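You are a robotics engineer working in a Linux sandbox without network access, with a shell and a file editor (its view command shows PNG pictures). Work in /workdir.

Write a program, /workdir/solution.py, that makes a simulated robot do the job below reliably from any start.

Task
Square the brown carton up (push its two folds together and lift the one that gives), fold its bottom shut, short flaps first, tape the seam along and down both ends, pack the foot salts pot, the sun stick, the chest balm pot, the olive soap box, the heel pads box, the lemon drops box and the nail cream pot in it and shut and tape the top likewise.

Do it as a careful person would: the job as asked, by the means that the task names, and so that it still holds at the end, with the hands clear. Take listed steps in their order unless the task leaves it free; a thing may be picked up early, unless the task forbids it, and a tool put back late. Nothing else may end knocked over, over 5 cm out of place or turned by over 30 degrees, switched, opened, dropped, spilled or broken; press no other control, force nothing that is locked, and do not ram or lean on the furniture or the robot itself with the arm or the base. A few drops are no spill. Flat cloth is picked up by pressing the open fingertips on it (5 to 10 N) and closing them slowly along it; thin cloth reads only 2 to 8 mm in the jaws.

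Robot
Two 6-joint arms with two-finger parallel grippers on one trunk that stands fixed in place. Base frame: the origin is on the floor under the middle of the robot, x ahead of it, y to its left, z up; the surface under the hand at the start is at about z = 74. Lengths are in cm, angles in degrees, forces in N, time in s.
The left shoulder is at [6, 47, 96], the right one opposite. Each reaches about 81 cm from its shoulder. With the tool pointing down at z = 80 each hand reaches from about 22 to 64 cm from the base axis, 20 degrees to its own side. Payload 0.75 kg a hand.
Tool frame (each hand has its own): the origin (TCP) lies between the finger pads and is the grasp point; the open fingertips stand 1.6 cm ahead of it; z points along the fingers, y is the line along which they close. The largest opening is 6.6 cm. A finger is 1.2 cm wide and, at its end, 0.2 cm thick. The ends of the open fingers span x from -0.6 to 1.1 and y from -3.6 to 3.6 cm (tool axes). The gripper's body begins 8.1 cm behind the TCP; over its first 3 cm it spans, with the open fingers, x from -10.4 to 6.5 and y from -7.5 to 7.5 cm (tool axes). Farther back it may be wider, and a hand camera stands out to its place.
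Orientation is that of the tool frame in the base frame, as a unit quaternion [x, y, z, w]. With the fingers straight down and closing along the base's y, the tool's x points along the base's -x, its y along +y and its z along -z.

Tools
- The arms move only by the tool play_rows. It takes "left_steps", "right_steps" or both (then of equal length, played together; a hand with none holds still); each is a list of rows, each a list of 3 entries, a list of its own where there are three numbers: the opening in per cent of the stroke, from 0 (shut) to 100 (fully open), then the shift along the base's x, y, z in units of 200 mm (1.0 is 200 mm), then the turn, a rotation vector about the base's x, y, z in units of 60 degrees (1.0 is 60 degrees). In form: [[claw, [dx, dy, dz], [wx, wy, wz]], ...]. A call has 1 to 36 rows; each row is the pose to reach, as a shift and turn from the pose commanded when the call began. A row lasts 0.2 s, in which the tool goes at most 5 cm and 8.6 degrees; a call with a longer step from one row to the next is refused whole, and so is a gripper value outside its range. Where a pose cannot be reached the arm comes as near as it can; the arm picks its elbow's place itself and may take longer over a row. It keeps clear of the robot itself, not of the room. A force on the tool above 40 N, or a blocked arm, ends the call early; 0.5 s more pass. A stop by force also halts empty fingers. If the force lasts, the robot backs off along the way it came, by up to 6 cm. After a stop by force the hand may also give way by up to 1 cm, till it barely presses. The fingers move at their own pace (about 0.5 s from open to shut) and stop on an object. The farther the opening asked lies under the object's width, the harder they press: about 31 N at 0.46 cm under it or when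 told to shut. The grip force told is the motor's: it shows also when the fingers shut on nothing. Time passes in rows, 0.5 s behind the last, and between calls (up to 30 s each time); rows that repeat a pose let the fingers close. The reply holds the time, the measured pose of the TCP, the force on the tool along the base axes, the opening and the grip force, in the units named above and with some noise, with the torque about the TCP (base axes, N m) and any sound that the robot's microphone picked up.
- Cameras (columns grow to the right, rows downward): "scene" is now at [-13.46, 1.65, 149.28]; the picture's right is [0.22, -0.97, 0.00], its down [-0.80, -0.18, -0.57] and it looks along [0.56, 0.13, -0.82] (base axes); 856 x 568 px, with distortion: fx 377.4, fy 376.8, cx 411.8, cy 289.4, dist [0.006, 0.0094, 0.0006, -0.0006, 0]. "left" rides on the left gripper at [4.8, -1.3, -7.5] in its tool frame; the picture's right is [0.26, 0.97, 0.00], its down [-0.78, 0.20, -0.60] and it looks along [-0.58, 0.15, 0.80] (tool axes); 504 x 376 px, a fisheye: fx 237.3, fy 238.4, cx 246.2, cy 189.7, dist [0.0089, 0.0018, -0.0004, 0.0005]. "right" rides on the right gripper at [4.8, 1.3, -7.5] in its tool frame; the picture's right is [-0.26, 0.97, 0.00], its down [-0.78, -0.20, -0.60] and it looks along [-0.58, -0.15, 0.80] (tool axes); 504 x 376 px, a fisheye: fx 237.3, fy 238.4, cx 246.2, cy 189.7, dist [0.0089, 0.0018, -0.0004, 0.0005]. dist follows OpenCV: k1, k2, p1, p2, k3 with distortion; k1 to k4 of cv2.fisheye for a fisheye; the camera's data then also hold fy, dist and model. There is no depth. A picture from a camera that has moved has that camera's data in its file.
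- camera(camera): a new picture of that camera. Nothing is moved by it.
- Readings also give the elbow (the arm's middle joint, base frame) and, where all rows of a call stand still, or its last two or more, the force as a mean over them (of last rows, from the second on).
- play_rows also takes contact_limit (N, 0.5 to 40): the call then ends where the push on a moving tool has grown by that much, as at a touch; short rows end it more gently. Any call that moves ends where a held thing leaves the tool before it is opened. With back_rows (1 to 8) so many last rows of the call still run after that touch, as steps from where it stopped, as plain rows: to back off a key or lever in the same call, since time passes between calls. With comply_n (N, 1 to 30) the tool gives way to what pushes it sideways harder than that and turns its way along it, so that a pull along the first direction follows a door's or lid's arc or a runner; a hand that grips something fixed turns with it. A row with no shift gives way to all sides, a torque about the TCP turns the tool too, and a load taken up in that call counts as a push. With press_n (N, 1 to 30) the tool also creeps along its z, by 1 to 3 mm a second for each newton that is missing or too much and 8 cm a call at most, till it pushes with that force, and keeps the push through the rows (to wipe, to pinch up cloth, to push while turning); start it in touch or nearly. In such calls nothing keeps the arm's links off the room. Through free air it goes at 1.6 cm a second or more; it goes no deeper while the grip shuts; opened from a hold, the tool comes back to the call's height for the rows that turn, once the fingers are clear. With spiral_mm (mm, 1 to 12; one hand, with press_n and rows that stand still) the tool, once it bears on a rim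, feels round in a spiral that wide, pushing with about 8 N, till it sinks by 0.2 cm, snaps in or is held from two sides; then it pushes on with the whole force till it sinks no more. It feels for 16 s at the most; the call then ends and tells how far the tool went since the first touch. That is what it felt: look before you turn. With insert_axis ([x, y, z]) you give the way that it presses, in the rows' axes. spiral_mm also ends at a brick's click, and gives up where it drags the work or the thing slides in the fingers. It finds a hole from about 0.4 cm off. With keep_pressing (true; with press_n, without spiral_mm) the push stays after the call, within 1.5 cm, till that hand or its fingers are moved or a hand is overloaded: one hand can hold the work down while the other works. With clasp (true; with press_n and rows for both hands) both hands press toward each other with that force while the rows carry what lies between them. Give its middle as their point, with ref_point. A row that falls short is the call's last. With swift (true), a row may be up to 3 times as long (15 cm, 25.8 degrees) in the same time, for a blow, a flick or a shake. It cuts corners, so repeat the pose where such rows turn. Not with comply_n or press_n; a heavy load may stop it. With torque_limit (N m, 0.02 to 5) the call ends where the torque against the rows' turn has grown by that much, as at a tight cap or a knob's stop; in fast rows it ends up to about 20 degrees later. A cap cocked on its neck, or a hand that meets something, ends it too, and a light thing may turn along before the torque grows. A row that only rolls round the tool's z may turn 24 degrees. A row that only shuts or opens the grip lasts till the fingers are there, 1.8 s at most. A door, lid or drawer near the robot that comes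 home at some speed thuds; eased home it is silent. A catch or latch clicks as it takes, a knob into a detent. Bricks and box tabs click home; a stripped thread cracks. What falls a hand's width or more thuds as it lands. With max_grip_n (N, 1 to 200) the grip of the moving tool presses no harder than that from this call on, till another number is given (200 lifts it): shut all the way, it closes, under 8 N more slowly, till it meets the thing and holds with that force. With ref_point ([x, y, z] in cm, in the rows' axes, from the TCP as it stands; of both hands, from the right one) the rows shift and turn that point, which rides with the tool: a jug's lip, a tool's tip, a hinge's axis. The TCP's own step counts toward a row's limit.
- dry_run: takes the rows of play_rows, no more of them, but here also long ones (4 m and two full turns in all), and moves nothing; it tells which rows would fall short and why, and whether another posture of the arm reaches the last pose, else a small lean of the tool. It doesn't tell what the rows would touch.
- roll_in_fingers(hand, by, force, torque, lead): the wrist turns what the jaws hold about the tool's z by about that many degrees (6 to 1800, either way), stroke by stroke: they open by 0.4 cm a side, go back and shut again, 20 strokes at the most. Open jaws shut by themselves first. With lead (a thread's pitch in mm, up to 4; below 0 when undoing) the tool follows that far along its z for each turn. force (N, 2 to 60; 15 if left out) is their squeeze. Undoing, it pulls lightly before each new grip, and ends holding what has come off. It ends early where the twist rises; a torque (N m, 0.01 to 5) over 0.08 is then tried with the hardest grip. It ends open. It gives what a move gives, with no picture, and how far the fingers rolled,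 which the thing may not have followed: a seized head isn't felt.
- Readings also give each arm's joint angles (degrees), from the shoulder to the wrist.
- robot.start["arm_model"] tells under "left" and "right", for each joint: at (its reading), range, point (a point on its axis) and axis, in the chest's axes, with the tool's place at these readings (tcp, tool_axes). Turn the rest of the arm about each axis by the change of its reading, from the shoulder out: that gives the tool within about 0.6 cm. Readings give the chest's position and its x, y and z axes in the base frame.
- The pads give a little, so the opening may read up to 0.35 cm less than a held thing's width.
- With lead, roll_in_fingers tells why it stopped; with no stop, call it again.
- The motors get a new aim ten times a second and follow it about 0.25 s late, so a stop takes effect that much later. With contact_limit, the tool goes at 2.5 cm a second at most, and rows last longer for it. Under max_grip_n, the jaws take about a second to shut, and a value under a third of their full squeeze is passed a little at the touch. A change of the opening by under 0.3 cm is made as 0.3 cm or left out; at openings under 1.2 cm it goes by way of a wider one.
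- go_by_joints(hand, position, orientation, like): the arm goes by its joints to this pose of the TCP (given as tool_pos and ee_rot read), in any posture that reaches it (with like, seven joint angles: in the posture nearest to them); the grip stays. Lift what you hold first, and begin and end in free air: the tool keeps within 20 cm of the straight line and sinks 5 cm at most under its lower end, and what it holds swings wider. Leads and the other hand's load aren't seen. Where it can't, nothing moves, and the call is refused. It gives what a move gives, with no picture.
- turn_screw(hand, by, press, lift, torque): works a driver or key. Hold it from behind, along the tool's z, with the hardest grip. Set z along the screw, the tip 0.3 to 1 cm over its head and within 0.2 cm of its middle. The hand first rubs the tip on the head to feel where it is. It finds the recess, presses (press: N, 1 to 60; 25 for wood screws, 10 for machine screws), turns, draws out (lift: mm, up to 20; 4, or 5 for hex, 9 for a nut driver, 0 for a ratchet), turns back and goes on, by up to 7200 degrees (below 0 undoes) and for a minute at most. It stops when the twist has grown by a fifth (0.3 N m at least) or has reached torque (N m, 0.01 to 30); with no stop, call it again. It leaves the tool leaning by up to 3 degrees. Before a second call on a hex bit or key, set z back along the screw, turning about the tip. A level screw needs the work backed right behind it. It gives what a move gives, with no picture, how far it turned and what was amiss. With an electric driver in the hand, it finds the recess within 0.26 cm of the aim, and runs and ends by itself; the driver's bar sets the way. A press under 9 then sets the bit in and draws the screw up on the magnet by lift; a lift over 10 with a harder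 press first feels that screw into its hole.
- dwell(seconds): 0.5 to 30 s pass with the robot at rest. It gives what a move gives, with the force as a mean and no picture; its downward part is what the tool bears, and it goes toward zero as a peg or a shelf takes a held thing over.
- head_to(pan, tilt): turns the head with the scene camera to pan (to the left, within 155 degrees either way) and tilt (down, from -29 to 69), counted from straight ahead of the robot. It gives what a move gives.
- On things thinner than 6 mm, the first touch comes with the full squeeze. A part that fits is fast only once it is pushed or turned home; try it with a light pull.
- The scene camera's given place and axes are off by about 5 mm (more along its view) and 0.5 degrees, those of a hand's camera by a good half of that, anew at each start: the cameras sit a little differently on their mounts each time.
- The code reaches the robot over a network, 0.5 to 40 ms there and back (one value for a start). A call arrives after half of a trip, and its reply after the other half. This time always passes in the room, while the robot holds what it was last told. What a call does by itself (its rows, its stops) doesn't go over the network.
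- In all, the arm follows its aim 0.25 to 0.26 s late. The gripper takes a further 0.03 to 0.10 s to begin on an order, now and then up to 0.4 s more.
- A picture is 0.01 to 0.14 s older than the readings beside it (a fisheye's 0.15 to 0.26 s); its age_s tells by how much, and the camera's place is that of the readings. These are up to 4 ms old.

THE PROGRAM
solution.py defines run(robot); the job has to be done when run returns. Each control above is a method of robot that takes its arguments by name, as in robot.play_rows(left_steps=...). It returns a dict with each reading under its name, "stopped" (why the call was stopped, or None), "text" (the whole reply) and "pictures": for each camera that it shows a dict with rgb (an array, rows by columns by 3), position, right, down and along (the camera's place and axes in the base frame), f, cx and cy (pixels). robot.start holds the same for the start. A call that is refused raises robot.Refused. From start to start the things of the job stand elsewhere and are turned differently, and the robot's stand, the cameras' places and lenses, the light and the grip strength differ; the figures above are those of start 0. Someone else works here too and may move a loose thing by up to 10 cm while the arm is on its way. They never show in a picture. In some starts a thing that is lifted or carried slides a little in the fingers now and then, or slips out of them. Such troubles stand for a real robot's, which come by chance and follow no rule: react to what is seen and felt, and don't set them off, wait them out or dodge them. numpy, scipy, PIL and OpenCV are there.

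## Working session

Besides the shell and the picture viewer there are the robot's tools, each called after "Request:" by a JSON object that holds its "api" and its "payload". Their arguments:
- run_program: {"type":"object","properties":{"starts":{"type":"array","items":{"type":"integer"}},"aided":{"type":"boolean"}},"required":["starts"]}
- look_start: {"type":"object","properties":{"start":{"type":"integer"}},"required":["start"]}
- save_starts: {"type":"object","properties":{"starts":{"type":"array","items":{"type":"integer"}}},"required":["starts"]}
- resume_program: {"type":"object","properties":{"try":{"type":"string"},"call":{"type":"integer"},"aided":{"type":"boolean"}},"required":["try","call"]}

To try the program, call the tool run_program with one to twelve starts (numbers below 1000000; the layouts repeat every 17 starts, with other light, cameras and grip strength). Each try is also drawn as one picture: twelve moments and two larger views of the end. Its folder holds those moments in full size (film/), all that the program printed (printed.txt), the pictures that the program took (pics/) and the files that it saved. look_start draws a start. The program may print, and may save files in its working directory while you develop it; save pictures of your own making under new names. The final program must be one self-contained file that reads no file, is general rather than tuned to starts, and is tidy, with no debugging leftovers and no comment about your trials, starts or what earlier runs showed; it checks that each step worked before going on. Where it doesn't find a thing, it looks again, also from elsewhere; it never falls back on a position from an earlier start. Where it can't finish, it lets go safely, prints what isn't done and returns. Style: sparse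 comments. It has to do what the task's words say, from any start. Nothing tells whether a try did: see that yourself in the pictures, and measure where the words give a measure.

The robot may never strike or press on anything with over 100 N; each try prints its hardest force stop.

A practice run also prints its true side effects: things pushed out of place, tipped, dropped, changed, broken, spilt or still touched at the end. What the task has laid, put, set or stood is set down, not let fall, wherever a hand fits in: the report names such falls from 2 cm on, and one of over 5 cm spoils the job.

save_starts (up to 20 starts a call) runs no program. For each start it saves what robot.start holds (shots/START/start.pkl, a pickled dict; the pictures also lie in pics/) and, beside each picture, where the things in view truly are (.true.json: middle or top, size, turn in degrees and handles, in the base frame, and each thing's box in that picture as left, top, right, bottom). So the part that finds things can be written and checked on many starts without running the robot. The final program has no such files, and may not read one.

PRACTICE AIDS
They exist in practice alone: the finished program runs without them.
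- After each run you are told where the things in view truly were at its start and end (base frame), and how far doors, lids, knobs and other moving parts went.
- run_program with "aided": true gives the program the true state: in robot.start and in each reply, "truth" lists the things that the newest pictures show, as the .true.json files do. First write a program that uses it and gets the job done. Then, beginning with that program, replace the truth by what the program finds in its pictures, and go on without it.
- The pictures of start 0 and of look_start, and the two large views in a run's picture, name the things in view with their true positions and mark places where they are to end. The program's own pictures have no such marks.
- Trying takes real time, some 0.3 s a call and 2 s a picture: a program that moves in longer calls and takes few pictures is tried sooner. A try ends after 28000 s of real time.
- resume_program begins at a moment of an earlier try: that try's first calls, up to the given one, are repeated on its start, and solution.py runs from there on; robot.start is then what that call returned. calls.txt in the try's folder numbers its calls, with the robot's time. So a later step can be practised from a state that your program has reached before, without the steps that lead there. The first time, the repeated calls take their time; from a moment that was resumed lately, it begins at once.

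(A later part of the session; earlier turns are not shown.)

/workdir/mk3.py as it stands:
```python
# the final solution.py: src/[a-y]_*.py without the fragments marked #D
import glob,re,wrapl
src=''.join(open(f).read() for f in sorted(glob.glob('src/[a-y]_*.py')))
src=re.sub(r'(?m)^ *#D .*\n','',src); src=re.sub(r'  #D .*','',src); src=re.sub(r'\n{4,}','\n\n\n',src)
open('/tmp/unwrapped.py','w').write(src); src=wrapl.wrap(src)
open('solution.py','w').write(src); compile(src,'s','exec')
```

Request:
{"api": "resume_program", "payload": {"try": "131_start10", "call": 461, "aided": true}}

```text
start 10: the program ran to its end; ended at 1064 s after 197 calls; force stops 0; side effects: none; picture: runs/140_start10/film.png
truly, at the start (base frame, cm): foot salts pot middle [70.1, 21.8, 77.7], turned 72.0 degrees; brown carton inside top [36.7, 8.5, 82.7], turned -89.0 degrees; sun stick middle [51.7, -22.4, 78.8], turned -165.0 degrees; chest balm pot middle [47.2, 36.0, 77.0], turned 31.0 degrees; olive soap box middle [34.9, 35.7, 78.6], turned -119.0 degrees; heel pads box middle [61.7, -5.1, 76.3], turned -89.0 degrees; lemon drops box middle [29.6, -26.9, 77.9], turned 7.0 degrees; nail cream pot middle [39.9, 23.8, 77.4], turned -113.0 degrees; brown carton back bottom flap middle [32.6, -6.6, 76.0], turned to 0.0 degrees (shut 90.0, open 0.0); brown carton back wall middle [41.5, -6.4, 76.0], turned to 178.0 degrees (shut 90.0, open 0.0); packing board middle [41.3, 1.1, 74.4], turned -89.0 degrees; brown carton front bottom flap middle [32.2, 8.4, 75.1], turned to 0.0 degrees (shut 90.0, open 0.0); brown carton back top flap middle [50.4, -6.2, 76.0], turned to 0.0 degrees (shut 90.0, open 0.0); brown carton left bottom flap middle [32.5, 11.9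, 75.7], turned to 0.0 degrees (shut 90.0, open 0.0); brown carton left wall middle [41.0, 12.1, 75.7], turned to 2.0 degrees (shut 90.0, open 0.0); brown carton front top flap middle [50.0, 8.8, 75.1], turned to 0.0 degrees (shut 90.0, open 0.0)
truly, at the end (base frame, cm): brown carton middle [25.5, -9.8, 87.5], turned -44.0 degrees; foot salts pot middle [53.7, 43.3, 78.6], turned 135.0 degrees; sun stick middle [41.4, -50.4, 77.9], turned -165.0 degrees; chest balm pot middle [45.7, 43.3, 77.0], turned 121.0 degrees; olive soap box middle [29.6, 35.1, 78.6], turned -1.0 degrees; heel pads box middle [49.1, -50.0, 77.5], turned 92.0 degrees; lemon drops box middle [33.5, -50.4, 77.0], turned 180.0 degrees; nail cream pot middle [31.1, 43.1, 77.4], turned 8.0 degrees; red tape gun middle [39.2, -26.6, 83.6], turned -64.0 degrees; brown carton right bottom flap middle [36.1, -9.4, 92.4], turned to 87.1 degrees (shut 90.0, open 0.0); brown carton front bottom flap middle [27.6, -7.6, 95.0], turned to 51.7 degrees (shut 90.0, open 0.0); brown carton right wall middle [38.9, -12.0, 87.5], turned to 89.9 degrees (shut 90.0, open 0.0); brown carton right top flap middle [38.9, -12.0, 79.1], turned to -0.0 degrees (shut 90.0, open 0.0); brown carton back bottom flap middle [34.1, -0.9, 95.0], turned to 51.6 degrees (shut 90.0, open 0.0); brown carton front top flap middle [25.5, -9.7, 78.7], turned to 0.7 degrees (shut 90.0, open 0.0); brown carton left bottom flap middle [25.5, 0.9, 92.4], turned to 87.1 degrees (shut 90.0, open 0.0)
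truly, parts that move: brown carton back bottom flap turns from 90 (shut) to 0 (open) degrees: 0 at the start, 0 to 51.9 on the way, 51.6 at the end; brown carton back wall turns from 90 (shut) to 0 (open) degrees: 178 at the start, 90.1 to 178 on the way, 90.1 at the end; brown carton front bottom flap turns from 90 (shut) to 0 (open) degrees: 0 at the start, 0 to 52 on the way, 51.7 at the end; brown carton back top flap turns from 90 (shut) to 0 (open) degrees: 0 at the start, -0.1 to 0 on the way, 0 at the end; brown carton left bottom flap turns from 90 (shut) to 0 (open) degrees: 0 at the start, 0 to 87.1 on the way, 87.1 at the end; brown carton left wall turns from 90 (shut) to 0 (open) degrees: 2 at the start, 2 to 89.9 on the way, 89.9 at the end; brown carton front top flap turns from 90 (shut) to 0 (open) degrees: 0 at the start, 0 to 1.1 on the way, 0.7 at the end; brown carton right bottom flap turns from 90 (shut) to 0 (open) degrees: 87.1 at the start, 87.1 to 87.1 on the way, 87.1 at the end
None
drop 8 550 (56.4,-25.4,79.5) (-155,6,173)
Once more: the hand missed the tape gun.
Once more: the hand missed the tape gun.
Once more: the hand missed the tape gun.
  -> the hand missed the tape gun 658 5.98
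```

```bash
cd /workdir && grep -v "^  " runs/140_start10/log.txt | cut -c1-150 | tail -n +5 | grep -v "clasp\|rolled\|down l\|free l"
```

```text
495 gun (35.2,-38.9,77.8) (-2,0,0) astray 0.10 true [33.7, -39.3, 77.8] [43.1, -37.9, 77.8] -2.0 0
516 seen (34.4,-6.5,45.9,-0.1,52.6,91.3,54.2,89.8) 70 | a=90 bb=52 fb=52 lb=87 rb=87 C[25.5, -9.8, 87.5] y-44.0 t90
550 gun (56.4,-25.4,79.5) (-155,6,173) astray 5.85 true [37.0, -22.2, 91.7] [39.2, -26.6, 83.6] -64.0 90
556 gun (51.1,-27.7,76.4) (-149,-5,-168) astray 5.95 true [37.0, -22.2, 91.7] [39.2, -26.6, 83.6] -64.0 90
562 gun (51.5,-27.6,76.5) (-148,-8,-172) astray 5.82 true [37.0, -22.2, 91.7] [39.2, -26.6, 83.6] -64.0 90
583 seen (31.7,-3.9,46.4,0.5,52.7,91.2,47.7,98.3) 95 | a=90 bb=52 fb=52 lb=87 rb=87 C[25.5, -9.8, 87.5] y-44.0 t90
Once more: the hand missed the tape gun.
588 gun (51.3,-27.6,76.3) (-149,-7,-167) astray 5.91 true [37.0, -22.2, 91.7] [39.2, -26.6, 83.6] -64.0 90
609 seen (31.7,-3.9,46.4,0.5,52.8,93.2,48.1,100.4) 95 | a=90 bb=52 fb=52 lb=87 rb=87 C[25.5, -9.8, 87.5] y-44.0 t90
Once more: the hand missed the tape gun.
614 gun (52.3,-27.7,75.6) (-150,-6,-169) astray 5.91 true [37.0, -22.2, 91.7] [39.2, -26.6, 83.6] -64.0 90
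619 gun (51.9,-27.7,76.1) (-151,-13,-172) astray 5.64 true [37.0, -22.2, 91.7] [39.2, -26.6, 83.6] -64.0 90
639 seen (31.7,-3.9,46.5,0.3,52.7,93.9,47.1,98.6) 91 | a=90 bb=52 fb=52 lb=87 rb=87 C[25.5, -9.8, 87.5] y-44.0 t90
Once more: the hand missed the tape gun.
644 gun (51.6,-28.0,75.9) (-148,-4,-166) astray 5.98 true [37.0, -22.2, 91.7] [39.2, -26.6, 83.6] -64.0 90
```

```bash
cd /workdir && python mk3.py && python unused.py; wc solution.py; ls old | tail -20; python -c "import solution" && echo ok
```

```text
unused def run 2607
[(100, 255), (110, 112), (120, 1), (130, 0), (140, 0), (150, 0)]
  2615  16077 127667 solution.py
k6.py
k7.py
k8.py
k9.py
kin.py
mk.py
res.txt
solution_117.py
solution_118.py
solution_127.py
src61
src_101
src_107
src_109
src_113
src_114
src_117
src_118
src_127
sv.py
ok
```

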